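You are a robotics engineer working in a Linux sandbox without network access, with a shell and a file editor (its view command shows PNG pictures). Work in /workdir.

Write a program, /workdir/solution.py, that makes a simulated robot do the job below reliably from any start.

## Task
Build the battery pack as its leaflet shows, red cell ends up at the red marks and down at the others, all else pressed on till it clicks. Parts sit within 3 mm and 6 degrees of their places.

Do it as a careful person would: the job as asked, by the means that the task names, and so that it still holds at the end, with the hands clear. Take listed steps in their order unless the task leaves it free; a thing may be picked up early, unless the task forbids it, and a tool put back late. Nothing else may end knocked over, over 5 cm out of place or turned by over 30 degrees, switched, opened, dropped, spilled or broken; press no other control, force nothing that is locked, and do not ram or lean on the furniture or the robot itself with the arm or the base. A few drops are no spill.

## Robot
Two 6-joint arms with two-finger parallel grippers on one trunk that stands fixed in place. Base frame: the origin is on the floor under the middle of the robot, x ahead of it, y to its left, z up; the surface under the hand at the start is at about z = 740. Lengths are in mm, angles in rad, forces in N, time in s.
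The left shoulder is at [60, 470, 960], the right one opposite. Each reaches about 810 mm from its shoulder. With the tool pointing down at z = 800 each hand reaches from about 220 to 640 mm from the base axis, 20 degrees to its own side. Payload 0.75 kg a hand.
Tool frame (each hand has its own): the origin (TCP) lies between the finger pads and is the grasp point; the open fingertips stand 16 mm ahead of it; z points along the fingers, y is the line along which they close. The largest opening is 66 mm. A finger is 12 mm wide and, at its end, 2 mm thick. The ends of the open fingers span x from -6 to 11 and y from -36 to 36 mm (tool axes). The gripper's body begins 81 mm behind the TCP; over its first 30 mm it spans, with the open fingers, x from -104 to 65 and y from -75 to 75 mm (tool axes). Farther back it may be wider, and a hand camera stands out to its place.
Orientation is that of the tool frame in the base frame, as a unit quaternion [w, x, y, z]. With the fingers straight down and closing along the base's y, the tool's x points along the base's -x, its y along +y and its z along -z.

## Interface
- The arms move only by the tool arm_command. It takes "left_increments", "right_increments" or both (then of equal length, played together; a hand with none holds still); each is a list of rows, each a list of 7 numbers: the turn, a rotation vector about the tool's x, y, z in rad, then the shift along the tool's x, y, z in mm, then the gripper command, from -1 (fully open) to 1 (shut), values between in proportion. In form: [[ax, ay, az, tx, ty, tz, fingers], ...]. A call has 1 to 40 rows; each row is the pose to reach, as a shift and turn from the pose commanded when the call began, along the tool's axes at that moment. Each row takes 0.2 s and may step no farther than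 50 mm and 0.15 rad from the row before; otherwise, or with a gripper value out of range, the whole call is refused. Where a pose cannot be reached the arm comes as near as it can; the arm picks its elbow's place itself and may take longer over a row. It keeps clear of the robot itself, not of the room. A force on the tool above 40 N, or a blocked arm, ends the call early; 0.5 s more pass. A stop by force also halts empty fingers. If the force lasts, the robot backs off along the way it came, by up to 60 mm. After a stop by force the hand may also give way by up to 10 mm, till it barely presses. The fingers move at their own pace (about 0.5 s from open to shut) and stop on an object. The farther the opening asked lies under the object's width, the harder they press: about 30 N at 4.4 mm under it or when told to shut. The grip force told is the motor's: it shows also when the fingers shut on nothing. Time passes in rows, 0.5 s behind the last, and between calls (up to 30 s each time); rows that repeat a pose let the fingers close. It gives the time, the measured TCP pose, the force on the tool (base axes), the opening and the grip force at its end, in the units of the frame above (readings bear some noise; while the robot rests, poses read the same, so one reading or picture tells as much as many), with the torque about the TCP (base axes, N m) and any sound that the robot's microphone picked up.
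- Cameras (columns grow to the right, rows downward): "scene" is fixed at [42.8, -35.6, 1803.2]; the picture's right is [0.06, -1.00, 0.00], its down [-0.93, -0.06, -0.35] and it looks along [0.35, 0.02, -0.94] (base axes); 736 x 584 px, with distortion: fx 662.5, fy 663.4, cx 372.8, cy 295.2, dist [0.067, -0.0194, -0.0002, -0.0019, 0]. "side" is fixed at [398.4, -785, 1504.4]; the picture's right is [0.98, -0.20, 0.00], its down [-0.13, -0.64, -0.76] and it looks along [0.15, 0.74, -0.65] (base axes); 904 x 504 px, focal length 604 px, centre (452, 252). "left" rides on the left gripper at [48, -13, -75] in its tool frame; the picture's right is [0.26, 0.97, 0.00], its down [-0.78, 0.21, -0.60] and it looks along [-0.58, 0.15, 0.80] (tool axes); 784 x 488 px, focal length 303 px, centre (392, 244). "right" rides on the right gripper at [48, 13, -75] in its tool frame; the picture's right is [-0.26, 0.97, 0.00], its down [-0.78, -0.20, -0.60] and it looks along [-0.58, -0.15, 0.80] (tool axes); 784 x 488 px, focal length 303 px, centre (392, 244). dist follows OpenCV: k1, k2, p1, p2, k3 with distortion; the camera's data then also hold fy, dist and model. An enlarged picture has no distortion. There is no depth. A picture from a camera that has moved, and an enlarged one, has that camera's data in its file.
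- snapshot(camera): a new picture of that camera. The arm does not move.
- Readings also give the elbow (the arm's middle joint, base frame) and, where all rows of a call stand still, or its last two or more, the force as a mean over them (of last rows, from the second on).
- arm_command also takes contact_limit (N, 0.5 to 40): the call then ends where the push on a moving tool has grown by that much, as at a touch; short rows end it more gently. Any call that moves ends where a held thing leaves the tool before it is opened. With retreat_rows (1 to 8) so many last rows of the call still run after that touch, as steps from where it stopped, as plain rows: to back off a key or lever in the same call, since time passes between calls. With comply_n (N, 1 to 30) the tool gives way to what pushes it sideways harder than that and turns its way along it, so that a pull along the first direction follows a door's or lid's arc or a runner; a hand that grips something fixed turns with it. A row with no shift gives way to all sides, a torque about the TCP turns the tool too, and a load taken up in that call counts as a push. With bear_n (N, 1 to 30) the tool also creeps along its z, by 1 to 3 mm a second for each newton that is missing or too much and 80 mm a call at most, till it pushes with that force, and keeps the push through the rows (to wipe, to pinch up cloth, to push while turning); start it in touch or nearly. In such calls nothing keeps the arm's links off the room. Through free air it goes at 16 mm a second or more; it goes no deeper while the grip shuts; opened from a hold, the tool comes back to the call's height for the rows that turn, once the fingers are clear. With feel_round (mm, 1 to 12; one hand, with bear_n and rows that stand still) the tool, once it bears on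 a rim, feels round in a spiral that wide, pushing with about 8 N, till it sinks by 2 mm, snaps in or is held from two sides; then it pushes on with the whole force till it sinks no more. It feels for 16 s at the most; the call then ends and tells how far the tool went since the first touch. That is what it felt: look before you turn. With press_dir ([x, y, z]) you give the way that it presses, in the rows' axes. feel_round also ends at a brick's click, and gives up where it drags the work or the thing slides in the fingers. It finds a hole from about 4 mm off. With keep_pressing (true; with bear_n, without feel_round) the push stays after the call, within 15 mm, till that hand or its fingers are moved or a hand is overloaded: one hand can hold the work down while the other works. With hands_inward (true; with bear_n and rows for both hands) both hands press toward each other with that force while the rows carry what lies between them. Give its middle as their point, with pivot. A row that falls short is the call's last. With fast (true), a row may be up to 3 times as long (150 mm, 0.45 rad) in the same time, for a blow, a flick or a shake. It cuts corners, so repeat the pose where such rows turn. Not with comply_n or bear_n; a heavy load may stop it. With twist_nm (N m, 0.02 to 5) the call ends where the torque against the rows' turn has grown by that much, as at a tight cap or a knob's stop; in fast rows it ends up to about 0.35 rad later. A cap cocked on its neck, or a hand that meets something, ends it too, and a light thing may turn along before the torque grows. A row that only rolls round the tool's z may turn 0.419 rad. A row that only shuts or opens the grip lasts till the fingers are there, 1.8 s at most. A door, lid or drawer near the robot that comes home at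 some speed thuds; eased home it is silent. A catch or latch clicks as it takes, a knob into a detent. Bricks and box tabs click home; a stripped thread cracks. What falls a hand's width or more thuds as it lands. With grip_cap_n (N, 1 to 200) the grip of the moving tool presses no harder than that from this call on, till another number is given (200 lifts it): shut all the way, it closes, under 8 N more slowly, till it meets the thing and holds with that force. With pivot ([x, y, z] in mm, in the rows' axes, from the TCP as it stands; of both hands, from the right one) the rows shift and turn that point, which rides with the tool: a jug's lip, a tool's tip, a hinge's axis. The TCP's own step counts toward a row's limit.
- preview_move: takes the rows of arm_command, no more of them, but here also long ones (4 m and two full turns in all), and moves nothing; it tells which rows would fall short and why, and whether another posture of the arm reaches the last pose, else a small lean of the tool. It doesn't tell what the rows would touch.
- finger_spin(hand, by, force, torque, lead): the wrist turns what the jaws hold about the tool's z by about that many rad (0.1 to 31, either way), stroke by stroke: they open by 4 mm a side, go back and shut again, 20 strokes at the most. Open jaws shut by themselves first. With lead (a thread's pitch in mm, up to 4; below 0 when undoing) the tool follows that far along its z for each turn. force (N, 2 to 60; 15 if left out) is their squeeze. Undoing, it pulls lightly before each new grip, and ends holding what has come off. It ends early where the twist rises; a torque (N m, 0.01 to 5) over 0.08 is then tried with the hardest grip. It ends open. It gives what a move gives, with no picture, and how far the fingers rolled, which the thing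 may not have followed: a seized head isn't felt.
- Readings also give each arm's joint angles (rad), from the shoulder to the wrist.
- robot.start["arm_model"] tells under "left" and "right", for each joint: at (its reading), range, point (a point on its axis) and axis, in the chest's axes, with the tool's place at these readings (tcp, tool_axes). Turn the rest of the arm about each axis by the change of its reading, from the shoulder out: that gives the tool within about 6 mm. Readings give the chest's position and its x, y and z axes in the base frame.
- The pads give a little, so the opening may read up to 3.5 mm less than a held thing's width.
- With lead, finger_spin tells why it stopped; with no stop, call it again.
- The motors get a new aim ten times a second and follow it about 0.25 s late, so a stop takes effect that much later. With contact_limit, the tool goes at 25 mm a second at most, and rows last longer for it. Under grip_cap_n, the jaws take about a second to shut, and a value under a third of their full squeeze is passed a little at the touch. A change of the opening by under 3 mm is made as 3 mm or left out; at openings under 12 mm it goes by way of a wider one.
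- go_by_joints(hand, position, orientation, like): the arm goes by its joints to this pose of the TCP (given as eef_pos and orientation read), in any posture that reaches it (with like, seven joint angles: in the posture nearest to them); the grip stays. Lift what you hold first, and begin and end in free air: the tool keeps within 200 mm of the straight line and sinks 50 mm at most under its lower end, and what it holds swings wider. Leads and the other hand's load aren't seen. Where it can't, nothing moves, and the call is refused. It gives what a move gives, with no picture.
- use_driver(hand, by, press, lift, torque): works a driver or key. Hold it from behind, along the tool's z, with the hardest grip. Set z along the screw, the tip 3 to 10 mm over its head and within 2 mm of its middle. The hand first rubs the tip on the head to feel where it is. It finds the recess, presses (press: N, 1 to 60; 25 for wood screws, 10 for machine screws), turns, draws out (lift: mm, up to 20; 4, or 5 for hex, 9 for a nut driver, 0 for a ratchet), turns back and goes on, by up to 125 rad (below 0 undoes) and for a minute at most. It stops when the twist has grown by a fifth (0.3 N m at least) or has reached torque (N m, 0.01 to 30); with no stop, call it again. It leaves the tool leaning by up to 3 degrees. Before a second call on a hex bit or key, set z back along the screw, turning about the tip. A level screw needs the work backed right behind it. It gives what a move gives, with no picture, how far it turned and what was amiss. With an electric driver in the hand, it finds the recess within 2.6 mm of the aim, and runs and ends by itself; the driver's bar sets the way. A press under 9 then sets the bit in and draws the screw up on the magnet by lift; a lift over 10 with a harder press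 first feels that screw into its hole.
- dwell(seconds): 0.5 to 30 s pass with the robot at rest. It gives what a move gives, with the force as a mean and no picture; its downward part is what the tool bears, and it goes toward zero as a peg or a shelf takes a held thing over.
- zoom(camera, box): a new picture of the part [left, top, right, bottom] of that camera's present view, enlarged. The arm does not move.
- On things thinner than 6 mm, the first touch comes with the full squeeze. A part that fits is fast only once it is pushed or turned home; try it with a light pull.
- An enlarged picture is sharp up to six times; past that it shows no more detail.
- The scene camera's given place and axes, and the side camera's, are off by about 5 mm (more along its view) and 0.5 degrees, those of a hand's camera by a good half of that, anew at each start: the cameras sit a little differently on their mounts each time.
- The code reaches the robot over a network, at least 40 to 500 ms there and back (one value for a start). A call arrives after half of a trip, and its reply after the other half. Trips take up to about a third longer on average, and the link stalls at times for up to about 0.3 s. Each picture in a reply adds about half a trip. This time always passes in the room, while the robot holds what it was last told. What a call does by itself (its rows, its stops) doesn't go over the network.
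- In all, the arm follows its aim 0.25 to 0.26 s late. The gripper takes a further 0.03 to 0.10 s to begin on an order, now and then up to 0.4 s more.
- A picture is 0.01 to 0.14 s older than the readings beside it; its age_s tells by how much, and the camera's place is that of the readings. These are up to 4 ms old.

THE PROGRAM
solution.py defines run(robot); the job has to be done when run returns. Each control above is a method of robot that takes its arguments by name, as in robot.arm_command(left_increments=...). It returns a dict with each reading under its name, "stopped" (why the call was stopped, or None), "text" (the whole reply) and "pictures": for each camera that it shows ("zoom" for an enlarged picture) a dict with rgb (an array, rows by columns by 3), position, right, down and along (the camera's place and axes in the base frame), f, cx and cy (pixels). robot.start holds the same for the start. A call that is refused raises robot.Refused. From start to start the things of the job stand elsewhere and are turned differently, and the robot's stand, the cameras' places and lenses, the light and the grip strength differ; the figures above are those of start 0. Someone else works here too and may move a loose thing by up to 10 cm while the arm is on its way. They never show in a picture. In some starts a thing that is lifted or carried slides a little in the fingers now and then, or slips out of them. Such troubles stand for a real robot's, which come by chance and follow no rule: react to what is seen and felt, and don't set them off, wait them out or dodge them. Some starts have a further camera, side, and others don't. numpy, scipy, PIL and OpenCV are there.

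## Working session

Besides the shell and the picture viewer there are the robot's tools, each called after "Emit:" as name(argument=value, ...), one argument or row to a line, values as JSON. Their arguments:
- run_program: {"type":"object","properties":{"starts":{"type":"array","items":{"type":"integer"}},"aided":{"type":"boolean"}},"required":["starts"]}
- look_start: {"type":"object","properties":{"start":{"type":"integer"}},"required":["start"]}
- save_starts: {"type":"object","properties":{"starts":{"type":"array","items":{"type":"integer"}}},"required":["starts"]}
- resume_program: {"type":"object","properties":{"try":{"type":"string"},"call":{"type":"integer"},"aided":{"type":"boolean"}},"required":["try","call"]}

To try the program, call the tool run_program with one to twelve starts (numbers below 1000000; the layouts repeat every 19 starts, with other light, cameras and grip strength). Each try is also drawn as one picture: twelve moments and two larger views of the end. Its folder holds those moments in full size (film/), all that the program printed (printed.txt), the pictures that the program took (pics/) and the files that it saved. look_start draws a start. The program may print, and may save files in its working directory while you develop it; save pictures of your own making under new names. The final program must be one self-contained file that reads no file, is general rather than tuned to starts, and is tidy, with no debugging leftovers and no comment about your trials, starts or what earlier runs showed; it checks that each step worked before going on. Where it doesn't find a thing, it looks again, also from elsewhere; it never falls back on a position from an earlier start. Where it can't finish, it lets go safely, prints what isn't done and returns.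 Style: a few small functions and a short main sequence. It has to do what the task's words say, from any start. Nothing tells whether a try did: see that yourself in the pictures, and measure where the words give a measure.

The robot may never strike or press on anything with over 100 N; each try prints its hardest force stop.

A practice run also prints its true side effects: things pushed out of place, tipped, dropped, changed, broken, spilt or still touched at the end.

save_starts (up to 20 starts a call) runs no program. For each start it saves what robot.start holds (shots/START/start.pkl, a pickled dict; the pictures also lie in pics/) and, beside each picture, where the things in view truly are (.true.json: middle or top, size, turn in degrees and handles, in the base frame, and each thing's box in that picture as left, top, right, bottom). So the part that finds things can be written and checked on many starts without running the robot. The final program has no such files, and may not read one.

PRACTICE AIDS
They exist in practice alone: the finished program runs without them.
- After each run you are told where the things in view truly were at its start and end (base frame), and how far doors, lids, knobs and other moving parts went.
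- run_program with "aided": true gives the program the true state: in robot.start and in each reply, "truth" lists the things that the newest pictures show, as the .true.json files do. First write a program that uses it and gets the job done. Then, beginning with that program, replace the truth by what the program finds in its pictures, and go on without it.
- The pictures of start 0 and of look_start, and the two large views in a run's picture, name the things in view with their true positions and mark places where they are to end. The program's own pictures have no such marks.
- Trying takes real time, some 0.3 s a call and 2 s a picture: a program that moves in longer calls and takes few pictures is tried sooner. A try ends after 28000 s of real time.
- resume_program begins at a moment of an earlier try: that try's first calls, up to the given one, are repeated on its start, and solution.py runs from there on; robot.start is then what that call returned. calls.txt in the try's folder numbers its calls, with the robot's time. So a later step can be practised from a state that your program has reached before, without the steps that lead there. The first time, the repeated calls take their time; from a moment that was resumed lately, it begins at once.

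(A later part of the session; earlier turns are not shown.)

```bash
cd /workdir && cat src/e_arm.py src/f_plan.py
```

```text
# ---------------------------------------------------------------- the arms

UPPER, FORE, WRIST = np.array([60., 0, 300]), 300, 199.7
LOW = np.array([-3.05, -1.81, .04, -3.05, -1.83, -3.05])
HIGH = np.array([3.05, 1.22, 3.1, 3.05, 2.19, 3.05])
FLANGE = ON_X[:3, :3]
STIFFNESS = np.array([100, 280, 250, 62, 100, 12])  # of the joints, N m per rad
SAG = .011  # how far the shoulder hangs under its aim, at most, on the way down
PATIENCE = 7  # how far the aim sinks without the tool before that counts as held up
FIRM = 34  # the hardest push, in N
WEIGHTS = np.array([30, 30, 30, 1, 1, 1])  # of turns against shifts


def about(axis, angles):
    return Rotation.from_rotvec(np.multiply.outer(angles, axis).reshape(-1, 3)).as_matrix().reshape(np.shape(angles) + (3, 3))


def hand_pose(at, heading, lean, roll=0):
    """A tool that leans from straight down toward a heading; with no roll the camera is on its lower side."""
    return pose(about(Z, heading) @ about(Y, np.pi - lean) @ about(Z, roll), at)


def facing(point, heading, lean, roll, distance):
    """A tool that points at a point from some way off; its camera then sees the point clear of the fingers."""
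    return hand_pose(point, heading, lean, roll) @ shift(z=-distance)


def aimed(T, point):
    """A tool pose turned about the wrist till it points at a point."""
    wrist = apply(T, -WRIST * Z)
    return pose(np.cross(T[:3, 2], unit(point - wrist)), wrist) @ pose(at=-wrist) @ T


def fingers(width):
    def ring(z, x0, x1, y0, y1):
        return rect(x1 - x0, y1 - y0, z) + [(x0 + x1) / 2, (y0 + y1 + width) / 2, 0]
    middle = ring(-25, -18, 21, 3.8, 17.5)
    finger = solid(middle, ring(16, -1.4, 8.65, 0, 1.5)) + solid(ring(-76, -20, 20, 5, 26), ring(-48, -27, 27, 5, 27), middle)
    return finger + finger.at(np.diag([1, -1, 1, 1]))


def lattice(*spans):
    return np.array(list(itertools.product(*(np.linspace(a, b, 2 + int((b - a) / (8 if b == 75 else 20))) for a, b in spans))))


HOUSING = [((-20, 19), (-75, 75), (-99, -76)), ((-115, -38), (-22, 22), (-140, -97)),
           ((35, 65), (-26, 26), (-93, -70)), ((-38, 38), (-35, 35), (-220, -110))]
GRIPPER = sum((box(x1 - x0, y1 - y0, *z).at(shift((x0 + x1) / 2)) for (x0, x1), (y0, y1), z in HOUSING), NOTHING)
BODY = np.vstack([lattice(*spans) for spans in HOUSING])
HAND = np.vstack([BODY, fingers(66).corners()])
NARROW = 14  # the opening of a hand that looks


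class Link:
    """The robot's latest readings, and how many clicks it has heard."""

    def __init__(self, robot):
        self.robot, self.reply, self.clicks = robot, robot.start, 0

    def call(self, control, **arguments):
        """Use a control that gives readings. Tells whether it fell short."""
        self.reply = getattr(self.robot, control)(**arguments)
        self.clicks += "snap" in self.reply.get("heard", "")
        return bool(self.reply["stopped"]) or "out of reach" in self.reply["text"]


class Arm:
    """One arm. Poses are true ones: the readings are corrected by what calibration found."""

    def __init__(self, link, hand):
        self.link, self.robot, self.hand, self.side = link, link.robot, hand, 1 if hand == "left" else -1
        self.shoulder = np.array([60, 470 * self.side, 960])
        self.errors = np.zeros(12)  # of the joints' zeros, then of the camera's mount
        self.opening, self.load, self.halted = 66, NOTHING, False
        self.aim, self.lens = self.reading(), link.reply["pictures"][hand]
        self.mount = inv(self.aim) @ camera_pose(self.lens)
        self.home = hand_pose((290, 540 * self.side, 1000), 0, 0)

    def forward(self, q):
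        q, s = np.moveaxis(q, -1, 0), -self.side
        upper = about(Z, s * q[0]) @ about(Y, q[1])
        fore = upper @ about(Y, q[2] - np.pi / 2)
        T = np.zeros(q.shape[1:] + (4, 4)) + np.eye(4)
        T[..., :3, :3] = fore @ about(X, s * q[3]) @ about(Y, q[4]) @ about(X, s * q[5]) @ FLANGE
        T[..., :3, 3] = self.shoulder + upper @ UPPER + FORE * fore[..., 0] + WRIST * T[..., :3, 2]
        return T

    def inverse(self, T):
        """Joint angles for tool poses, and by how many millimetres the arm could reach farther."""
        wrist, s, upper = T[..., :3, 3] - WRIST * T[..., :3, 2] - self.shoulder, -self.side, norm(UPPER)
        far = norm(wrist, axis=-1)
        waist, rise = np.arctan2(wrist[..., 1], wrist[..., 0]), np.arcsin(wrist[..., 2] / far)
        up, down = (np.arccos(((a * a + far * far - b * b) / (2 * a * far)).clip(-1, 1)) for a, b in ((upper, FORE), (FORE, upper)))
        lift = np.arctan2(UPPER[2], UPPER[0]) - rise - up
        M = about(Y, rise - down) @ about(Z, -waist) @ T[..., :3, :3] @ FLANGE.T
        q = [s * waist, lift, down - rise - lift + np.pi / 2, s * np.arctan2(M[..., 1, 0], -M[..., 2, 0]),
             np.arccos(M[..., 0, 0].clip(-1, 1)), s * np.arctan2(M[..., 0, 1], M[..., 0, 2])]
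        return np.stack(q, -1), upper + FORE - far

    def ease(self, T):
        """How far tool poses are from the arm's limits: 0 is just usable, 1 is comfortable."""
        q, spare = self.inverse(T)
        q = q - self.errors[:6]
        limits = np.minimum(q - LOW, HIGH - q).min(-1)
        return np.min([(spare - 6) / 35, (limits - .08) / .25, (q[..., 4] - .2) / .4], 0).clip(None, 1)

    def read(self, name):
        return self.link.reply[f"{self.hand}_{name}"]

    def reading(self):
        return pose(Rotation.from_quat(np.roll(self.read("orientation"), -1)).as_matrix(), self.read("eef_pos"))

    def joints(self):
        return np.delete(self.read("joint angles"), 2)

    def width(self):
        return self.read("width")

    def corrected(self, reading, q):
        return reading @ inv(self.forward(q)) @ self.forward(q + self.errors[:6])

    def tool(self):
        return self.corrected(self.reading(), self.joints())

    def camera(self, picture, q):
        return self.corrected(camera_pose(picture) @ inv(self.mount), q) @ self.mount @ untwist(self.errors[6:])

    def look(self, point, radius):
        """An enlarged view of what is within some millimetres of a point."""
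        whole = View(self.lens, self.tool() @ self.mount @ untwist(self.errors[6:]))
        half = (whole.size / whole.size[1] * max(radius * whole.scale(point) * 1.15, 41)).clip(None, whole.size / 2)
        middle = whole.project(point).clip(half, whole.size - half)
        frame = np.r_[middle - half, middle + half].astype(int).tolist()
        picture = self.robot.zoom(camera=self.hand, box=frame)["pictures"]["zoom"]
        view = View(picture, self.camera(picture, self.joints()), fingers(self.width()).at(self.tool()))
        view.picture, view.fingers, view.gripper = picture, view.screen, GRIPPER.at(self.tool())
        return view

    def heading(self, point):
        return np.arctan2(*(point - self.shoulder)[1::-1])

    def swing(self, q, tries=3):
        """Go by the joints, in halves where the robot refuses the whole way."""
        T = self.forward(q)
        try:
            self.halted = self.link.call(
                "go_by_joints", hand=self.hand, position=T[:3, 3].tolist(), like=np.insert(q, 2, 0).tolist(),
                orientation=np.roll(Rotation.from_matrix(T[:3, :3]).as_quat(), 1).tolist())
        except self.robot.Refused:
            if not tries:
                raise Setback("the way is refused")
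            self.swing((self.joints() + q) / 2, tries - 1)
            self.swing(q, tries - 1)
        self.aim = self.reading() if self.halted else T

    def settle(self):
        """Wait till the arm has stopped swaying."""
        for _ in range(4):
            before = self.read("eef_pos")
            self.link.call("dwell", seconds=.5)
            if norm(np.subtract(self.read("eef_pos"), before)) < 1.5:
                break

    def travel(self, T, heights):
        """Go to a pose in free air, by way of a higher one where the height map asks for it."""
        start, end = self.joints() + self.errors[:6], self.inverse(T)[0]
        if norm(twist(inv(self.aim) @ self.forward(end - self.errors[:6]))) < 1e-3:
            return
        points, heights = np.vstack([BODY, (fingers(self.opening) + self.load).corners()]), grown(heights, 8)
        for lift in (0, .1, .2, .3, .45):
            via = (start + end) / 2 - np.eye(6)[1] * lift
            room = clearance(self.forward(np.vstack([np.linspace(start, via, 12), np.linspace(via, end, 12)])), points, heights)
            if room.min() > min(25, room[0] - 3, room[-1] - 3):
                break
        for q in [via, end] if lift else [end]:
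            self.swing(q - self.errors[:6])
            if self.halted:
                raise Setback(f"the {self.hand} arm was stopped on its way")
        self.settle()

    def glide(self, aim, step=30, hold=0, **options):
        """Command a straight move of at most step millimetres a row, with the fingers at the set opening."""
        move = twist(inv(self.aim) @ aim)
        count = min(int(max(norm(move[:3]) / .12, norm(move[3:]) / step)) + 1, 40 - hold)
        rows = [[*(move * min(k / count, 1)).tolist(), 1 - self.opening / 33] for k in range(1, count + hold + 1)]
        self.halted = self.link.call("arm_command", **{self.hand + "_increments": rows}, **options)
        self.aim = self.reading() if self.halted else aim

    def move(self, T):
        """Go straight to a pose, without making up for friction."""
        self.glide(self.forward(self.inverse(T)[0] - self.errors[:6]))

    def set_fingers(self, opening):
        self.opening = min(opening, 66)
        self.glide(self.aim, hold=2)

    def grip(self, force):
        """Shut the fingers gently, so that a part settles between them, and then with up to this force."""
        self.opening = 0
        for cap in (4, force):
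            self.glide(self.aim, hold=2, grip_cap_n=cap)

    def miss(self, T, point):
        return between(self.tool(), T, point)

    def levers(self, point):
        """How each joint turns the tool and shifts a point that rides with it."""
        poses = self.forward(self.joints() + self.errors[:6] + 1e-4 * np.eye(7)[:, :6])
        return np.array([between(poses[6], T, point) for T in poses[:6]]).T / 1e-4

    def bend(self, step):
        self.glide(self.forward(self.inverse(self.aim)[0] + step), 10)

    def sink(self, miss, point, drop, rough):
        """One step down. Shoulder and elbow never turn back, as friction would hold them; fine steps steer by the wrist alone."""
        levers = self.levers(point)
        step = np.linalg.solve(levers, np.r_[np.zeros(5), -drop])
        slack = self.joints()[1] - self.inverse(self.aim)[0][1] - SAG
        if rough:
            least = np.minimum(step, 0) - [1, 0, 0, 1, 1, 1]
            step = lsq_linear(levers * WEIGHTS[:, None], np.r_[miss[:5], -drop] * WEIGHTS, (least, np.inf), "bvls").x
        elif norm(miss[3:5]) > .5:
            step += steering(levers, .7 * miss[3:5])
        elif slack < .003:
            return self.glide(raised(self.aim, -drop), 10)
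        step[1] += max(slack, 0)
        self.bend(step)

    def lower(self, T, point=TIP, stop=0, gate=0, tolerance=.8):
        """Come down to some height over a pose, passing the gate's height only when well over the place.

        Gives the height left, which is more than asked where something holds the tool up.
        """
        waits = lost = 0
        for _ in range(50):
            miss = self.miss(T, point)
            left, side = -miss[5], norm(miss[3:5])
            held_up = lost > PATIENCE and self.read("ft_force")[2] > 5.5
            if left < stop + (2 if stop > gate else .6) or held_up or self.halted:
                break
            ahead = left - gate if left > gate - 2 else 2 * left
            drop = min(max(ahead / 3, 2), left - stop + lost / 2, 20)
            if left < gate + .3 or lost > 4 and left < gate + 4:
                miss[:5] = 0
            elif left < gate + 4.5 and side > tolerance and waits < 8:
                drop, waits = 0, waits + 1
            self.sink(miss, point, drop, left > gate + (5 if norm(miss[:3]) > 1.5 * DEG else 18))
            sunk = left + self.miss(T, point)[5]
            lost = max(lost + drop - sunk, 0) / (1 + (sunk > 1))
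        return -self.miss(T, point)[5]

    def press(self, T, point, pace):
        """Push straight down toward a pose, harder by pace newtons a step, till something clicks; then ease off.

        The soft arm is braced so that its force is upright while it is held up, and its way while it sinks.
        """
        lag, clicks = self.inverse(self.aim)[0] - self.joints(), self.link.clicks
        before, steered = self.miss(T, point), np.zeros(2)
        for _ in range(int(45 / pace)):
            miss, levers = self.miss(T, point), self.levers(point)
            if self.link.clicks > clicks or self.halted or self.read("ft_force")[2] > FIRM - pace or miss[5] > 4:
                break
            push = -pace * levers[5] / 1000 / STIFFNESS
            slide = np.linalg.solve(levers, np.eye(6)[5] * (levers[5] @ push))
            sinking = np.clip((miss[5] - before[5]) / pace, 0, 1)
            steer = (steered + .5 * miss[3:5] * (norm(miss[3:5]) > .4)).clip(-3, 3) - steered
            self.bend(push + sinking * (slide - push) + steering(levers, steer))
            before, steered = miss, steered + steer
        self.glide(self.forward(self.joints() + lag), 20)

    def rise(self, height):
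        """Go straight up: the shoulder's friction is taken up first, so that the tool does not stray."""
        self.glide(self.forward(self.joints() - [0, .035, .008, 0, 0, 0]), 12)
        self.glide(raised(self.aim, height), 12)


def steering(levers, sideways):
    """The turns of the wrist's joints that shift a point sideways."""
    return np.r_[0, 0, 0, np.linalg.lstsq(levers[:5, 3:] * WEIGHTS[:5, None], np.r_[0, 0, 0, sideways], rcond=None)[0]]


def between(now, T, point):
    """The turn, and the shift of a point that rides along, from one pose to another."""
    return np.r_[twist(T @ inv(now))[:3], apply(T, point) - apply(now, point)]


class Setback(Exception):
    """A step did not work out."""


def clearance(tools, points, heights):
    """For each tool pose, how high the lowest of its points is over a height map."""
    to_grid = np.diag([.5, .5, 1, 1]) @ shift(*-GRID[0, 0])
    rows, points = np.float32(to_grid @ tools), np.float32(np.c_[points, np.ones(len(points))].T)
    lowest = [np.zeros(0)]
    for k in range(0, len(rows), 256):
        i, j, z = (rows[k:k + 256, axis] @ points for axis in range(3))
        lowest.append((z - cv2.remap(heights, j, i, cv2.INTER_NEAREST, borderMode=cv2.BORDER_REPLICATE)).min(1))
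    return np.concatenate(lowest)


def calibration_poses(arm, point, heights, count=8):
    """Poses that look at a point with the wrist turned in many ways."""
    poses = np.array([facing(point, arm.heading(point) + a * DEG, lean * DEG, roll * DEG, distance) for a, lean, roll, distance
                      in itertools.product((-50, -25, 0, 25, 50), (20, 35, 50, 65), range(0, 360, 45), (130, 170, 220))])
    poses = poses[(arm.ease(poses) > .2) & (clearance(poses, HAND, grown(heights, 25)) > 25)]
    joints = arm.inverse(poses)[0] * [1, 1, 1, 1, 2, 1]
    chosen = [joints[:, 5].argmin()]
    while len(chosen) < count:
        chosen.append(norm(joints[:, None] - joints[chosen], axis=2).min(1).argmax())
    return poses[sorted(chosen, key=lambda i: joints[i, 5])]


class Shot:
    """Where one picture shows the holder, as seen from the camera."""

    def __init__(self, arm, holder):
        self.arm, self.view, self.q = arm, arm.look(holder.middle(), 75), arm.joints()
        turned = [holder.T @ pose(Z * a * DEG) for a in range(-8, 9, 2)]
        self.measure(sweep([self.view], HOLDER.shape, turned, 50, 5, self.view.T[:3, :2].T), (4, 3, 2, 1.5, 1, .6, .4))

    def measure(self, guesses, reaches):
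        loose = spread(6, 20)
        T, self.quality, info = best_fit(refine([self.view], HOLDER.shape, G, G, loose, reaches) for G in guesses)
        self.seen = inv(self.view.T) @ T
        self.weight = np.linalg.cholesky(inv(inv(info + loose) + inv(spread(.12, .12)))).T

    def miss(self, T):
        return twist(inv(self.arm.camera(self.view.picture, self.q) @ self.seen) @ T)

    def look_again(self, T):
        self.view.T = self.arm.camera(self.view.picture, self.q)
        self.measure([T, self.view.T @ self.seen], (1.5, 1, .6, .4))


def calibrate(arms, holder, heights):
    """Find each arm's joint and camera errors, and the holder's true pose, from many views of the holder."""
    shots = []
    for arm in arms:
        for T in calibration_poses(arm, holder.middle(), heights):
            arm.travel(T, heights)
            shots.append(Shot(arm, holder))
        arm.travel(arm.home, heights)
    first, x = level(holder.T), np.zeros(27)
    sigma = np.r_[np.tile(np.r_[np.array([.6, .6, .6, 2, 2, 2.5, .3, .3, .3]) * DEG, 2.5, 2.5, 5], 2), 2 * DEG, 15, 15]

    def residuals(x):
        arms[0].errors, arms[1].errors, (yaw, dx, dy) = np.split(x * sigma, [12, 24])
        holder.T = first @ pose(Z * yaw, (dx, dy, 0))
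        return np.concatenate([shot.weight @ shot.miss(holder.T) for shot in shots if shot.quality > .5] + [x])

    for loss in ("linear", "soft_l1", "soft_l1"):
        x = least_squares(residuals, x, loss=loss, f_scale=2, max_nfev=50).x
        residuals(x)
        for shot in shots:
            shot.look_again(holder.T)
    for arm in arms:
        if sum(shot.arm is arm and shot.quality > .5 and norm(shot.miss(holder.T)[3:]) < 2 for shot in shots) < 6:
            arms[0].errors = arms[1].errors = np.zeros(12)
            raise Setback(f"the {arm.hand} camera's views of the holder disagree")
# ---------------------------------------------------------------- choosing grips

PLAY = 4  # how far each open finger stands off the part
NEVER = -np.inf


def raised(T, height):
    T = np.array(T)
    T[..., 2, 3] += height
    return T


@functools.cache
def finger_points(width):
    shut, wide = fingers(width), fingers(min(width + 2 * PLAY, 66))
    points = np.vstack([shut.edges[::2, :3], wide.edges[::2, :3]])
    return np.vstack([points[points[:, 2] > 8], points[points[:, 2] <= 8][::3], wide.corners()])


def overhead(tools, kind, grips, ceiling):
    """The tool poses, raised till hand and part are clear of everything on the table."""
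    parts = tools @ inv(grips)
    lowest = np.minimum((BODY @ tools[..., 2, :3, None])[..., 0].min(-1) + tools[..., 2, 3],
                        (kind.corners @ parts[..., 2, :3, None])[..., 0].min(-1) + parts[..., 2, 3])
    return raised(tools, (ceiling - lowest).clip(20))


class Options:
    """Poses of a part at one end of a move, with a score for each arm, pose and grip.

    Gaps tell how far over a pose the fingers have to stay.
    """

    def __init__(self, kind, poses, scores, gaps):
        self.kind, self.poses, self.scores, self.gaps = kind, poses, scores, gaps

    def best(self):
        """The best score for each arm and grip."""
        return self.scores.max(1)

    def joined(self, other, count):
        """For each of so many places, the best score of a move between it and the other end."""
        return (self.scores + other.best()[:, None]).max((0, 2)).reshape(count, -1).max(1)


class Room:
    """What is in the way of a hand, as height maps with narrow and wide margins, and the tool poses that failed."""

    def __init__(self, arms, heights, failed=()):
        self.arms, self.heights, self.failed = arms, heights, failed
        self.ceiling = heights[abs(GRID[..., 0] - 415) < 215].max() + 22
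        self.narrow, self.fair, self.wide = (grown(heights, r) for r in (1, 3, 8))

    def rate(self, kind, places, wanted=True, slack=0):
        """The options for holding a part at any of these places."""
        poses = (np.reshape(places, (-1, 1, 4, 4)) @ kind.turns).reshape(-1, 4, 4)
        tools = poses[:, None] @ kind.grips
        scores, gaps = np.full((len(self.arms),) + tools.shape[:2], NEVER), np.zeros(tools.shape[:2])
        usable = wanted & (tools[..., 2, 2] < -.2) & (abs(tools[..., 2, 1]) < (.14 if kind is CELL else .6))
        for width in np.unique(kind.widths):
            index = np.argwhere(usable & (kind.widths == width))
            T = tools[tuple(index.T)]
            above = overhead(T, kind, kind.grips[index[:, 1]], self.ceiling)
            ease = np.array([np.minimum(arm.ease(T), arm.ease(above) + .15)
                             - 9 * (abs(arm.inverse(T)[0] - arm.inverse(above)[0]).max(-1) > 1.2) for arm in self.arms])
            keep = ease.max(0) > 0
            index, T, ease, points = index[keep], T[keep], ease[:, keep], finger_points(width)
            gap = (1 - np.minimum(clearance(T, points, self.narrow), clearance(T, BODY, self.fair) - 4)).clip(0)
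            keep = gap <= slack
            index, T, ease, gap = index[keep], raised(T[keep], gap[keep]), ease[:, keep], gap[keep]
            score = (1.5 * np.sqrt(ease.clip(0)) - gap / 15 - .5 * T[:, 2, 2] - 3 * T[:, 2, 1] ** 2 + kind.merits[index[:, 1]]
                     + clearance(T, points, self.fair).clip(-6, 3) / 8 + clearance(T, BODY, self.wide).clip(-10, 25) / 35)
            for F in self.failed:
                alike = (((T[:, :3, :3] * F[:3, :3]).sum((1, 2)) - 1) / 2).clip(0) ** 8
                score -= 1.5 * alike * (norm(T[:, :3, 3] - F[:3, 3], axis=1) < 30)
            scores[(slice(None), *index.T)] = np.where(ease > 0, score, NEVER)
            gaps[tuple(index.T)] = gap
        return Options(kind, poses, scores, gaps)

    def ways_to_take(self, thing):
        """The options for taking a part up somehow, kept to the best few hundred grips."""
        for kind in (thing.kind, thing.kind.askew(thing.T)):
            scores = self.rate(kind, thing.T).best().max(0)
            if scores.max() > 2.2:
                break
        best = np.argsort(-scores)[:300]
        return self.rate(kind.held_by(kind.grips[best], kind.widths[best], kind.merits[best]), thing.T)

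    def free_places(self, kind, barred):
        """For each way that a part may lie, the roomiest places on the mat: to the right, in the middle and to the left."""
        distance = 2 * cv2.distanceTransform(np.uint8((self.heights == MAT) & ~barred), cv2.DIST_L2, 5)
        spots, places = GRID[::6, ::6][distance[::6, ::6] > 10], []
        low, high = kind.corners.min(0), kind.corners.max(0)
        for turn in (turn for rest in kind.stable for turn in yaws(kind, rest, 30)):
            poses = np.array([kind.lying(turn, 0, 0, MAT)] * len(spots))
            poses[:, :2, 3] += spots
            room = clearance(np.diag([1, 1, 0, 1]) @ poses, lattice(*zip(low, high)), -distance)
            for y in (-200, -30, 140):
                fit = (room > 10) & (abs(spots[:, 1] - y) < 90)
                if fit.any():
                    places.append(poses[fit][(room.clip(0, 45) - abs(spots[:, 0] - 410) / 8)[fit].argmax()])
        return places


class Plan:
    """An arm and its grip for one move, and the part's pose at both ends as that grip takes it."""

    def __init__(self, arms, thing, here, there, final=True):
        total = here.best() + there.best()
        a, g = np.unravel_index(total.argmax(), total.shape)
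        i, j = here.scores[a, :, g].argmax(), there.scores[a, :, g].argmax()
        self.thing, self.final, self.score, self.arm = thing, final, total[a, g], arms[a]
        self.grip, self.width = here.kind.grips[g], here.kind.widths[g]
        self.start, self.end, self.gap = here.poses[i], there.poses[j], there.gaps[j, g]

    def tool(self):
        """The tool's pose at the end."""
        return self.end @ self.grip

    def nose(self):
        """The part's leading point, in the tool frame."""
        return apply(inv(self.tool()), [*self.end[:2, 3], apply(self.end, self.thing.kind.corners)[:, 2].min()])

    def height(self):
        """How high the part now is over its end."""
        return -self.arm.miss(self.tool(), self.nose())[5]


def relay(thing, room, barred, there=None):
    """A move that lays a part down on a free place, where it can be taken up in a way that suits the options there."""
    here, places = room.ways_to_take(thing), np.array(room.free_places(thing.kind, barred) or [thing.T])
    inward, onward = (room.rate(end.kind, places, end.best().max(0) > NEVER).joined(end, len(places))
                      for end in (here, there or here))
    onward = onward.clip(0)
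    best = (inward + onward + 2 * np.minimum(inward, onward)).argmax()
    plan = Plan(room.arms, thing, here, room.rate(here.kind, places[best]), False)
    plan.score = min(inward[best], onward[best]) - 2
    return plan
```

```bash
cd /workdir && cat src/g_job.py
```

```text
# ---------------------------------------------------------------- what is where

STEPS = ([(CELL, shift(x, y, 36.5)) for x, y in HOLES if x % 42 == 0]
         + [(CELL, shift(x, y, 36.5) @ ON_HEAD) for x, y in HOLES if x % 42]
         + [(BOARD, shift(z=70)), (FUSE, shift(-34, 0, 82.1)), (BLOCK, shift(0, 0, 82.1)), (GAUGE, shift(34, 0, 82.1)),
            (LID, shift(z=44.3)), (BUTTON, shift(-54, 0, 100.7)), (BUTTON, shift(54, 0, 100.7))])
BASES = {CELL: HOLDER, BOARD: HOLDER, FUSE: BOARD, BLOCK: BOARD, GAUGE: BOARD, LID: HOLDER, BUTTON: LID}
HIGH_GROUND = np.maximum(TRUNK, MAT + 85)


class Bench:
    """The arms, the holder with what is built onto it, and the loose parts."""

    def __init__(self, robot):
        self.robot, self.link = robot, Link(robot)
        self.arms = [Arm(self.link, "left"), Arm(self.link, "right")]
        self.survey, self.stands, self.built, self.loose = None, NOTHING, [], []
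        self.failed, self.doubts = [], []  # tool poses that did not work, and places where a part was not found

    def things(self, *without):
        return [thing for thing in [self.holder] + self.built + self.loose if thing not in without]

    def heights(self, *without):
        return with_shape(self.survey.fixed, shapes(self.things(*without))) if self.survey else HIGH_GROUND

    def room(self, *without):
        return Room(self.arms, self.heights(*without), self.failed)

    def other(self, arm):
        return self.arms[arm is self.arms[0]]

    def base(self, kind):
        return next(thing for thing in self.things() if thing.kind is BASES[kind])

    def pack(self):
        """The holder with all that is built onto it, in the holder's frame."""
        return shapes([self.holder] + self.built).at(inv(self.holder.T))

    def move_pack(self, move):
        for thing in [self.holder] + self.built:
            thing.T = move @ thing.T

    def level_pack(self):
        self.move_pack(level(self.holder.T) @ inv(self.holder.T))

    def park(self, *arms):
        for arm in arms:
            arm.travel(arm.home, self.heights())
            if arm.opening != NARROW:
                arm.set_fingers(NARROW)

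    def get_ready(self):
        """Find the holder, and calibrate the arms and the scene camera on it."""
        self.park(*self.arms)
        survey = Survey(panorama(self.robot), np.eye(4))
        found = survey.find(HOLDER, 1, [])
        if not found:
            raise Setback("the holder is not in sight")
        self.holder, seen = found[0], level(found[0].T)
        calibrate(self.arms, self.holder, np.maximum(survey.fixed, HIGH_GROUND))
        self.correction, self.site = self.holder.T @ inv(seen), self.holder.T
        self.take_stock()
        self.stands = sum((box(90, 56, -BOARD.stand, 0).at(thing.T) for thing in self.loose if thing.kind is BOARD), NOTHING)
        self.survey.fixed = with_shape(self.survey.fixed, self.stands)

    def missing(self, kind):
        return sum(step[0] is kind for step in STEPS) - sum(thing.kind is kind for thing in self.things())

    def search(self, least=.8):
        """Look for the missing parts in the survey's view. Tells whether all are found."""
        for kind in PARTS:
            self.loose += self.survey.find(kind, self.missing(kind), self.things(), self.doubts, least)
        return not any(map(self.missing, PARTS))

    def search_by_hand(self):
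        """Look for the missing parts with the hands' cameras; failing that, make do with what the scene hints at."""
        scene = self.survey.view
        for arm in self.arms:
            for x in (480, 630, 330):
                spot = np.array([x, 170 * arm.side, MAT])
                arm.travel(facing(spot, 0, (x - 300) / 10 * DEG, 0, 200), np.maximum(self.heights(), HIGH_GROUND))
                self.survey.see(arm.look(spot, 115))
                if self.search():
                    return self.park(arm)
            self.park(arm)
        self.survey.see(scene)
        self.search(.55)

    def take_stock(self):
        """Look over the table for the pack and for all parts that are not yet in it."""
        self.survey = Survey(panorama(self.robot), self.correction)
        self.survey.fixed = with_shape(self.survey.fixed, self.stands)
        self.level_pack()
        pack, T = self.pack(), self.holder.T
        view = self.survey.view.around(self.holder.middle(), 200)
        turned = [T @ pose(Z * a * DEG) for a in range(-45, 46, 5)]
        here, there = (best_fit(match_resting(view, pack, guesses, radius, 1)) for guesses, radius in (([T], 5), (turned, 120)))
        if there[1] > here[1] + .1:
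            self.move_pack(level(there[0]) @ inv(self.holder.T))
        before, self.loose = self.loose, [thing for thing in self.loose if thing.perched]
        self.search()
        heights = self.heights()
        for thing in before:  # what is missing may lie on the pack, if it was last over it
            if self.missing(thing.kind) and not thing.perched and norm((thing.middle() - self.holder.middle())[:2]) < 65:
                thing.T = raised(thing.T, -max(clearance(thing.T[None], thing.kind.corners, heights)[0], 0))
                if all(norm(thing.middle() - place) > 15 for place in self.doubts):
                    thing.perched = True
                    self.loose.append(thing)
        if any(map(self.missing, PARTS)):
            self.search_by_hand()

    # ---- choosing moves

    def barred(self, *things):
        """Where nothing is to be laid down: round the holder's own place, behind it, and near these things."""
        along, across, _ = np.moveaxis(apply(inv(self.site), np.dstack([GRID, GRID[..., 0] * 0])), -1, 0)
        barred = (abs(along) < 105) & (across > -50)
        for thing in things:
            barred |= norm(GRID - thing.middle()[:2], axis=2) < 150
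        return barred

    def plan(self, things, goal):
        """The best move that brings one of these parts to the goal, or nearer to it."""
        kind = things[0].kind
        there = self.room(*(thing for thing in things if thing.perched or kind is HOLDER)).rate(kind, goal, slack=kind.drop)
        plans = [Plan(self.arms, thing, self.room(thing).rate(kind, thing.T, there.best().max(0) > NEVER), there)
                 for thing in things]
        for thing in things:
            if max(plan.score for plan in plans) < 3:
                plans.append(relay(thing, self.room(thing), self.barred(), there))
        return max(plans, key=lambda plan: plan.score)

    def blockers(self, thing):
        """The things that have to go before a part can be taken."""
        def ease(*without):
            return self.room(thing, *without).ways_to_take(thing).scores.max()
        near = [other for other in [self.holder] * (not self.built) + self.loose
                if other is not thing and norm(other.middle() - thing.middle()) < 220]
        enough = min(ease(*near) - .4, 1.2)
        for other in list(near):
            if ease(*(t for t in near if t is not other)) >= enough:
                near.remove(other)
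        return near

    def make_way(self, thing):
        """The moves that take away something that bars the way to a part."""
        return [relay(other, self.room(other), self.barred(thing)) for other in self.blockers(thing) if other is not self.holder]

    def cut_off(self):
        """The parts that the grown pack would bar the way to."""
        later = Room(self.arms, with_shape(self.survey.fixed, box(130, 54, 0, 108).at(self.site)))
        bare = Room(self.arms, self.survey.fixed)
        return [thing for thing in self.loose if norm(thing.middle() - self.site[:3, 3]) < 200
                and later.ways_to_take(thing).scores.max() < min(1.2, bare.ways_to_take(thing).scores.max() - .4)]

    def lookouts(self, arm, tool, thing, place):
        """Two poses from which the other hand sees a part over its place, and keeps clear of the hand that works there.

        The first adds most to what that hand sees itself, the second to what the first sees.
        """
        watcher, spot, lift = self.other(arm), place[:3, 3] + 25 * Z, thing.kind.gates[0] + 4
        poses = np.array([facing(spot, watcher.heading(spot) + watcher.side * a * DEG, lean * DEG, 0, far + norm(thing.kind.size) / 3)
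                          for a, lean, far in itertools.product(range(30, -61, -15), (35, 48), (138, 178, 228))])
        busy = cKDTree(np.vstack([apply(raised(tool, height), HAND) for height in (0, 40, 80)]))
        apart = np.array([busy.query(apply(T, HAND))[0].min() for T in poses])
        good = (watcher.ease(poses) > 0) & (clearance(poses, HAND, grown(self.heights(), 8)) > 15)
        poses = poses[good & (apart >= min(45, apart[good].max(initial=0)))]
        if not len(poses):
            raise Setback("there is no place to watch from")
        points = apply(raised(place, lift), thing.kind.shape.edges[::9, :3])
        points = points[points[:, 2] < points[:, 2].min() + 22]
        screen = (GRIPPER + fingers(arm.width())).at(raised(tool, lift)) + shapes(self.built)
        eyes = (poses @ watcher.mount)[:, :3, 3]
        merits = np.array([2 * np.mean(~hidden(points, eye, screen.solids)) for eye in eyes]) - norm(eyes - spot, axis=1) / 200
        first = (merits + norm(np.cross(unit(eyes - spot), unit((tool @ arm.mount)[:3, 3] - spot)), axis=1)).argmax()
        second = (merits + 1.5 * norm(np.cross(unit(eyes - spot), unit(eyes[first] - spot)), axis=1)).argmax()
        return [poses[first], poses[second]]

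    # ---- looking from near by

    def surroundings(self, thing):
        """What may hide some of a loose part: the other things, and the ring that a cell may stand in."""
        in_ring = thing.kind is CELL and abs(thing.T[2, 2]) > .9 and heights_at(grown(self.survey.fixed, 8), thing.middle()) > MAT
        return shapes(self.things(thing)) + (RING.at(shift(*thing.middle()[:2], MAT)) if in_ring else NOTHING)

    def locate(self, thing, view):
        """Find a part in a hand camera's view: as it lay, lying otherwise, or leaning. Tells how well it fits."""
        kind, middle = thing.kind, thing.middle()
        view.screen += self.surroundings(thing)
        ground = heights_at(self.survey.ground, middle)
        fits = [best_fit(fit for T in [thing.T] + [thing.T @ pose(Z * np.pi)] * (kind is LID)
                         for fit in match_resting(view, kind.shape, [T], 12, 3))]
        for rest in kind.rests * kind.small:
            fits += match_resting(view, kind.shape, [kind.lying(turn, *middle[:2], ground) for turn in yaws(kind, rest)], 15, 3)
        if kind.stand:
            fits += match_resting(view, kind.shape, [kind.lying(level(thing.T), *middle[:2], ground)], 15, 3)
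        if best_fit(fits)[1] < (.85 if kind.small else .58):
            fits += [(T, quality - .07) for T, quality in match_leaning(view, thing)]
        filled = with_shape(0 * self.survey.ground, shapes(self.things(thing))) * (not thing.perched)
        T, quality = best_fit(((T, quality * (clearance(T[None], kind.core, filled)[0] > 0)) for T, quality in fits), .04)
        if quality > .45:
            thing.T = kind.nearest_turn(T, thing.T)
        return quality

    def screen(self, views, things):
        """Tell the views of both hands what may hide things from them. The first view is the working hand's."""
        views[0].screen = views[0].fingers + shapes(things)
        for view in views[1:]:
            view.screen = views[0].screen + views[0].gripper + view.fingers

    def find_pack(self, views):
        """Correct the pack's place by views of it. Tells whether they show it."""
        self.screen(views, self.loose)
        pack, T = self.pack(), self.holder.T
        guesses = [T] + sweep(views, pack, [level(T) @ pose(Z * a * DEG) for a in range(-6, 7, 2)], 15, 2)
        found, quality, _ = best_fit((refine(views, pack, G, level(G), ON_THE_MAT) for G in guesses), .08)
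        if quality > .3:
            self.move_pack(found @ inv(T))
        return quality > .3

    def find_part(self, views, thing, play):
        """Fit a part that is thought to be at its pose, but may have moved within some play."""
        self.screen(views, self.things(thing))
        shape, T, (guesses, axes, info) = thing.kind.shape, thing.T, play
        singles = [refine([view], shape, G, T, info, (4, 2.5, 1.6, 1))[0]
                   for view in views for G in sweep([view], shape, guesses, 10, 2, axes)]
        guesses = [T] + sweep(views, shape, guesses, 10, 3, axes) + singles
        thing.T, quality, _ = best_fit((refine(views, shape, G, T, info) for G in guesses), .02)
        return quality

    def sight(self, views, thing, play):
        """Find a part and the pack under it in views from both hands. Gives the share of the part's edges found."""
        base, prior = self.base(thing.kind), thing.T
        if not self.find_pack(views):
            return 0
        self.find_part([views[0], views[-1]], thing, play)
        self.screen(views, self.things(thing, base))
        pair = [Thing(base.kind, base.T), thing]
        upright = level(self.holder.T) @ inv(self.holder.T) @ base.T
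        share = line_up(views, pair, [(upright, ON_THE_MAT), (prior, play[2])])
        self.move_pack(pair[0].T @ inv(base.T))
        if thing.kind is LID and thing.T[2, 3] < MAT + 70:
            self.find_plugs(views[0], thing)
        return share

    def find_plugs(self, view, lid):
        """Take the pack to be where the lid's windows show the plugs, as these have to pass through them."""
        view.screen, offsets = view.fingers + lid.shape(), []
        info = spread(np.array([.3, .3, 2]), np.array([2, 2, .1]))
        for plug in (thing for thing in self.built if thing.kind in (BLOCK, GAUGE)):
            guesses = [plug.T] + sweep([view], plug.kind.shape, [plug.T], 6, 2)
            T, quality, _ = best_fit(refine([view], plug.kind.shape, G, plug.T, info) for G in guesses)
            offsets += [T[:2, 3] - plug.T[:2, 3]] * int(quality > .58)
        self.move_pack(shift(*np.mean(offsets or [(0, 0)], 0)))


ON_THE_MAT = spread(np.array([.4, .4, 3]), np.array([4, 4, 1]))


def in_fingers(tool, T):
    """The play of a part held at T: the poses it may have turned to, the ways it may slide, and how sure its pose is."""
    tip = apply(tool, TIP)
    turned = [pose(tool[:3, 1] * a * DEG, tip) @ pose(at=-tip) @ T for a in range(-36, 37, 3)]
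    return turned, tool[:3, [0, 2]].T, spread(np.array([3, 12, 3]), np.array([6, 1.5, 6]), tool[:3, :3])


def in_seat(T):
    """The play of a part that was let go at T: it may lean or stand proud."""
    leaning = [T @ pose(axis * a * DEG) for axis in (X, Y) for a in (0, -12, -6, 6, 12)]
    return leaning, (T[:3, 1], Z), spread(6, np.array([3, 3, 6]))
```

```bash
cd /workdir && cat src/h_work.py
```

```text
# ---------------------------------------------------------------- the job

class Job(Bench):
    """The moves that build the pack. Each raises a Setback where it finds that it has not worked."""

    carried = None

    def approach(self, choose):
        """Go over the part of the best plan and look at it, till the plan fits what is seen."""
        for _ in range(4):
            plan = choose()
            arm, thing, before, middle = plan.arm, plan.thing, plan.thing.T, plan.thing.middle()
            above = aimed(raised(overhead(plan.start @ plan.grip, thing.kind, plan.grip, self.room().ceiling), 15), thing.top())
            if plan.score == NEVER:
                arm = self.arms[int(middle[1] < 0)]
                above = facing(middle, arm.heading(middle), 35 * DEG, 0, 170)
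            self.park(self.other(arm))
            arm.travel(above, self.heights())
            view = arm.look(middle, norm(thing.kind.size) / 2 + 25)
            if self.locate(thing, view) <= .45:
                thing.perched = False
                self.failed.append(plan.start @ plan.grip)
                self.doubts.append(middle)
                raise Setback(f"the {thing.kind.name} is not where it was")
            change = between(before, thing.T, thing.kind.middle)
            if norm(change[:3]) < (10 if thing.kind is CELL else 6) * DEG and norm(change[3:]) < 5:
                if plan.score == NEVER:
                    raise Setback(f"the {thing.kind.name} is out of reach")
                return plan, inv(before) @ plan.start, view
        raise Setback(f"the {thing.kind.name} is not seen clearly")

    def take(self, choose):
        """Pick up a part. Gives the plan that it is held by."""
        plan, turn, view = self.approach(choose)
        arm, thing, kind, ceiling = plan.arm, plan.thing, plan.thing.kind, self.room().ceiling
        arm.opening = min(plan.width + 2 * PLAY, 66)
        arm.move(overhead(thing.T @ turn @ plan.grip, kind, plan.grip, ceiling - 20))
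        arm.lower(thing.T @ turn @ plan.grip, stop=28)
        near = arm.look(thing.middle(), norm(kind.size) / 2 + 12)
        near.screen += self.surroundings(thing)
        if refine([near], kind.shape, thing.T, thing.T, spread(3, 3))[1] < .35:
            raise Setback(f"the {kind.name} is gone")
        thing.T = refine([view, near], kind.shape, thing.T, thing.T, spread(3, 3))[0]
        self.failed.append(thing.T @ turn @ plan.grip)
        if arm.lower(self.failed[-1], tolerance=1.5) > 3:
            raise Setback(f"the fingers do not get down to the {kind.name}")
        arm.grip(8 if kind.small and not plan.final else 200)
        plan.grip, self.carried, thing.perched = kind.squared(inv(thing.T @ turn) @ arm.tool()), plan, False
        arm.load = kind.shape.at(inv(plan.grip))
        self.check_hold(plan)
        arm.rise(overhead(arm.tool(), kind, plan.grip, ceiling)[2, 3] - arm.tool()[2, 3])
        self.check_hold(plan)
        self.failed.pop()
        return plan

    def check_hold(self, plan):
        if plan.arm.width() < 3:
            self.carried, plan.arm.load = None, NOTHING
            raise Setback(f"the {plan.thing.kind.name} is not in the fingers")
        plan.thing.T = plan.arm.tool() @ inv(plan.grip)

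    def carry(self, plan):
        room = self.room(plan.thing)
        plan.arm.travel(overhead(plan.tool(), plan.thing.kind, plan.grip, room.ceiling), room.heights)
        self.check_hold(plan)

    def regrip(self, plan):
        """Check that a part can still reach its seat as it now lies in the fingers, and turn it where that is easier."""
        kind = plan.thing.kind
        options = self.room(plan.thing).rate(kind.held_by([plan.grip], [plan.width], [0]), plan.end, slack=kind.drop + 3)
        scores = options.scores[self.arms.index(plan.arm), :, 0]
        if scores.max() == NEVER:
            raise Setback(f"the {kind.name} has slid too far in the fingers")
        best = 0 if scores[0] > scores.max() - 1 else scores.argmax()
        plan.end, plan.gap = options.poses[best], options.gaps[best, 0]
        return best > 0

    def let_go(self, plan):
        plan.arm.set_fingers(max(plan.width, plan.arm.width()) + 2 * PLAY)
        self.carried, plan.arm.load = None, NOTHING
        plan.arm.rise(max(self.room().ceiling - apply(plan.arm.tool(), TIP)[2], 40))
        plan.arm.set_fingers(NARROW)

    def lay_down(self, plan):
        """Put a held part on a free place."""
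        arm, thing = plan.arm, plan.thing
        self.carry(plan)
        view, before = arm.look(thing.middle(), norm(thing.kind.size) / 2 + 15), thing.T
        if self.find_part([view], thing, in_fingers(arm.tool(), thing.T)) < .5:
            thing.T = before
        plan.grip = inv(thing.T) @ arm.tool()
        if arm.lower(raised(plan.tool(), -1.5), gate=1.5, tolerance=3) > 20:
            self.failed.append(plan.tool())
            raise Setback(f"there is no room to lay down the {thing.kind.name}")
        thing.T = arm.tool() @ inv(plan.grip)
        self.let_go(plan)
        thing.T = shift(*between(plan.end, thing.T, thing.kind.middle)[3:5]) @ plan.end

    def watch(self, arm, thing, place, lookouts, count):
        """Views of a part and its place: by the hand that works there, and by the other one from so many lookouts."""
        watcher, spot, views = self.other(arm), (thing.middle() + place[:3, 3]) / 2, []
        radius = max(norm(spot - place[:3, 3]) + 25, .6 * norm(thing.kind.size), 42)
        for T in lookouts[:count]:
            watcher.travel(T, self.heights())
            views.append((watcher.look(spot, radius), arm.tool()))
        for view, tool in views * bool(self.carried):
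            view.back = tool @ inv(arm.tool())
        lookouts[:count] = lookouts[:count][::-1]
        return [arm.look(spot, radius)] + [view for view, _ in views]

    def aim_at_seat(self, plan, lookouts, count):
        """See how the held part lies over its seat, and correct the plan by that."""
        arm, thing, seat = plan.arm, plan.thing, inv(self.holder.T) @ plan.end
        for count, enough in ((count, .45), (2, .38)):
            views = self.watch(arm, thing, plan.end, lookouts, count)
            self.check_hold(plan)
            if self.sight(views, thing, in_fingers(arm.tool(), thing.T)) > enough:
                plan.end, plan.grip = self.holder.T @ seat, inv(thing.T) @ arm.tool()
                arm.load = thing.kind.shape.at(inv(plan.grip))
                return
        raise Setback(f"the {thing.kind.name} is not seen over its place")

    def descend(self, plan, lookouts, count):
        """Bring a held part down through the narrow places on its way, as far as it goes without force."""
        arm, kind = plan.arm, plan.thing.kind
        self.aim_at_seat(plan, lookouts, count)
        if self.regrip(plan):
            self.park(self.other(arm))
            self.carry(plan)
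            lookouts[:] = self.lookouts(arm, plan.tool(), plan.thing, plan.end)
            self.aim_at_seat(plan, lookouts, count)
        for gate in kind.gates:
            if plan.height() > gate + 16:
                if arm.lower(plan.tool(), plan.nose(), gate + 10, gate) > gate + 16:
                    return
                self.aim_at_seat(plan, lookouts, count)
            arm.lower(plan.tool(), plan.nose(), plan.gap if kind.drop else gate - 1, gate, kind.leeway)

    def insert(self, plan):
        """Bring a held part into its seat, pressing it home unless it is a cell."""
        arm, thing, kind, clicks = plan.arm, plan.thing, plan.thing.kind, self.link.clicks
        self.carry(plan)
        lookouts, lead = self.lookouts(arm, plan.tool(), thing, plan.end), kind.gates[-1]
        for attempt in range(6):
            self.descend(plan, lookouts, 2 if attempt > 1 or kind in (BOARD, LID) else 1)
            if kind is not CELL and self.link.clicks == clicks:
                self.aim_at_seat(plan, lookouts, 1)
                if plan.height() < lead + 2 and norm(arm.miss(plan.tool(), plan.nose())[3:5]) < (1.6 if kind is LID else 2.5):
                    arm.press(plan.tool(), TIP, 1 if kind is FUSE else 2.5)
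            if self.link.clicks > clicks or plan.height() < (lead - 12 if kind is CELL else 2):
                break
            arm.rise(max(lead + 14 - plan.height(), 12))
        else:
            self.failed.append(plan.tool())
            raise Setback(f"the {kind.name} does not go in")
        self.let_go(plan)
        self.confirm(arm, thing, inv(self.holder.T) @ plan.end, lookouts, clicks)

    def inspect(self, arm, thing, seat, lookouts, clicked):
        """See how far a part that was let go is off its seat, from more places if it does not seem to be in it."""
        thing.perched = True
        for count in (1, 2):
            thing.T = place = self.holder.T @ seat
            if count > 1:
                arm.travel(aimed(raised(arm.tool(), 40), thing.top()), self.heights())
            seen = self.sight(self.watch(arm, thing, place, lookouts, count), thing, in_seat(place)) > .4
            if not seen:
                thing.T = self.holder.T @ seat
            off = between(self.holder.T @ seat, thing.T, thing.kind.middle)
            if seen and norm(off[:2]) < 5 * DEG and norm(off[3:]) < 2.2:
                return off
        if not clicked and (not seen or norm(off[:2]) > 15 * DEG or norm(off[3:5]) > 4):
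            raise Setback(f"the {thing.kind.name} is not in its place")
        return off

    def push_home(self, thing):
        """Press on a part's top with an edge of the shut fingertips. Gives the arm that did it."""
        kind, room = thing.kind, self.room(thing)
        crown = thing.middle() + thing.T[:3, :3] @ kind.crown + Z * kind.size[2] / 2
        tools = [hand_pose(crown, heading * DEG, lean * DEG, roll) @ shift(-edge, 0, -TIP[2]) for heading, lean, (roll, edge)
                 in itertools.product(range(-90, 91, 15), (15, 22, 30, 40), ((0, 8.65), (np.pi, -1.4)))]
        scores = room.rate(kind.held_by(inv(thing.T) @ tools, [0] * len(tools), [0] * len(tools)), thing.T, slack=3).scores[:, 0]
        if scores.max() == NEVER:
            raise Setback(f"the top of the {kind.name} is out of reach")
        a, i = np.unravel_index(scores.argmax(), scores.shape)
        arm, point = self.arms[a], apply(inv(tools[i]), crown)
        self.park(self.other(arm))
        arm.set_fingers(0)
        arm.travel(raised(tools[i], 40), self.heights())
        arm.lower(tools[i], point, 1, 1)
        arm.press(raised(tools[i], -8), point, 2.5)
        arm.rise(40)
        arm.set_fingers(NARROW)
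        return arm

    def confirm(self, arm, thing, seat, lookouts, clicks):
        """Push on a part till it has clicked, or a cell till it is down, and count it as built."""
        for pushes in range(3):
            clicked = self.link.clicks > clicks
            off = self.inspect(arm, thing, seat, lookouts, clicked)
            if off[5] < 2.2 and (clicked or thing.kind is CELL) or pushes == 2 and (clicked or off[5] < 1.2):
                break
            if pushes == 2:
                raise Setback(f"the {thing.kind.name} does not go home")
            arm = self.push_home(thing)
            lookouts = self.lookouts(arm, raised(arm.tool(), -40), thing, thing.T)
        if norm(off[:3] * [1, 1, thing.kind is not CELL]) > 6 * DEG or norm(off[3:]) > 3:
            print(f"the {thing.kind.name} is in, but does not seem to sit square")
        thing.T = self.holder.T @ seat
        self.loose.remove(thing)
        self.built.append(thing)
        self.level_pack()

    def clear_the_back(self):
        """Fetch the parts that the grown pack would bar the way to, and put back the holder if it had to go for that."""
        def aside(thing):
            seats = [self.site @ seat for kind, seat in STEPS if kind is thing.kind and thing in cut]
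            there = Room(self.arms, self.survey.fixed).rate(thing.kind, seats[0], slack=thing.kind.drop) if seats else None
            return relay(thing, self.room(thing), self.barred(*(other for other in cut if other is not thing)), there)

        for _ in range(14):
            cut = self.cut_off()
            if cut:
                first = min(cut, key=lambda thing: len(self.blockers(thing)))
                things = [other for other in self.blockers(first) if other not in cut] or [first]
                self.lay_down(self.take(lambda: max(map(aside, things), key=lambda plan: plan.score > NEVER)))
            elif norm(between(self.site, self.holder.T, HOLDER.middle) * [100, 100, 100, 1, 1, 1]) > 20:
                self.lay_down(self.take(lambda: self.plan([self.holder], self.site)))
            else:
                return
        raise Setback("the parts behind the holder do not come free")

    def fit(self, kind, seat):
        """Do one step of the leaflet, by way of a free place where no grip suits both ends."""
        def choose():
            things = [thing for thing in self.loose if thing.kind is kind]
            if not things:
                raise Setback(f"no {kind.name} is in sight")
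            handy = ([thing for thing in things if thing.perched] or
                     [thing for thing in things if kind is not CELL or thing.T[2, 2] * seat[2, 2] > -.5] or things)
            plan = self.plan(handy, self.holder.T @ seat)
            return plan if plan.score > NEVER else max([plan] + self.make_way(plan.thing), key=lambda plan: plan.score)

        for _ in range(6):
            plan = self.take(choose)
            if plan.final:
                return self.insert(plan)
            self.lay_down(plan)
        raise Setback(f"no grip suits the {kind.name}")

    def put_away(self):
        """Lay down what is held, and take both hands out of the way."""
        for arm in self.arms:
            if apply(arm.tool(), TIP)[2] < MAT + 120:
                if not self.carried or self.carried.arm is not arm:
                    arm.set_fingers(max(arm.opening, NARROW))
                arm.rise(MAT + 135 - apply(arm.tool(), TIP)[2])
        plan = self.carried
        if plan:
            self.park(self.other(plan.arm))
            kind, room = plan.thing.kind, self.room(plan.thing)
            places = room.free_places(kind, self.barred()) + [plan.start]
            options = room.rate(kind.held_by([plan.grip], [plan.width], [0]), places, slack=6)
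            scores = options.scores[self.arms.index(plan.arm), :, 0]
            plan.end = options.poses[scores.argmax()] if scores.max() > NEVER else plan.start
            self.lay_down(plan)
        self.park(*self.arms)

    def persist(self, tries, action, *details):
        """Do something; after a setback, clear the hands, look over the table and try anew."""
        for attempt in range(tries):
            try:
                if attempt:
                    self.put_away()
                if attempt and self.survey:
                    self.take_stock()
                return action(*details)
            except (Setback, self.robot.Refused) as setback:
                print("setback:", setback)
        raise Setback("too many setbacks")


def run(robot):
    job = Job(robot)
    try:
        job.persist(4, job.get_ready)
        job.persist(8, job.clear_the_back)
        for kind, seat in STEPS:
            job.persist(8, job.fit, kind, seat)
    except Setback:
        print("not done:", ", ".join(kind.name for kind, _ in STEPS[len(job.built):]))
    try:
        job.persist(4, job.put_away)
    except Setback:
        print("not done: clearing the hands")
```

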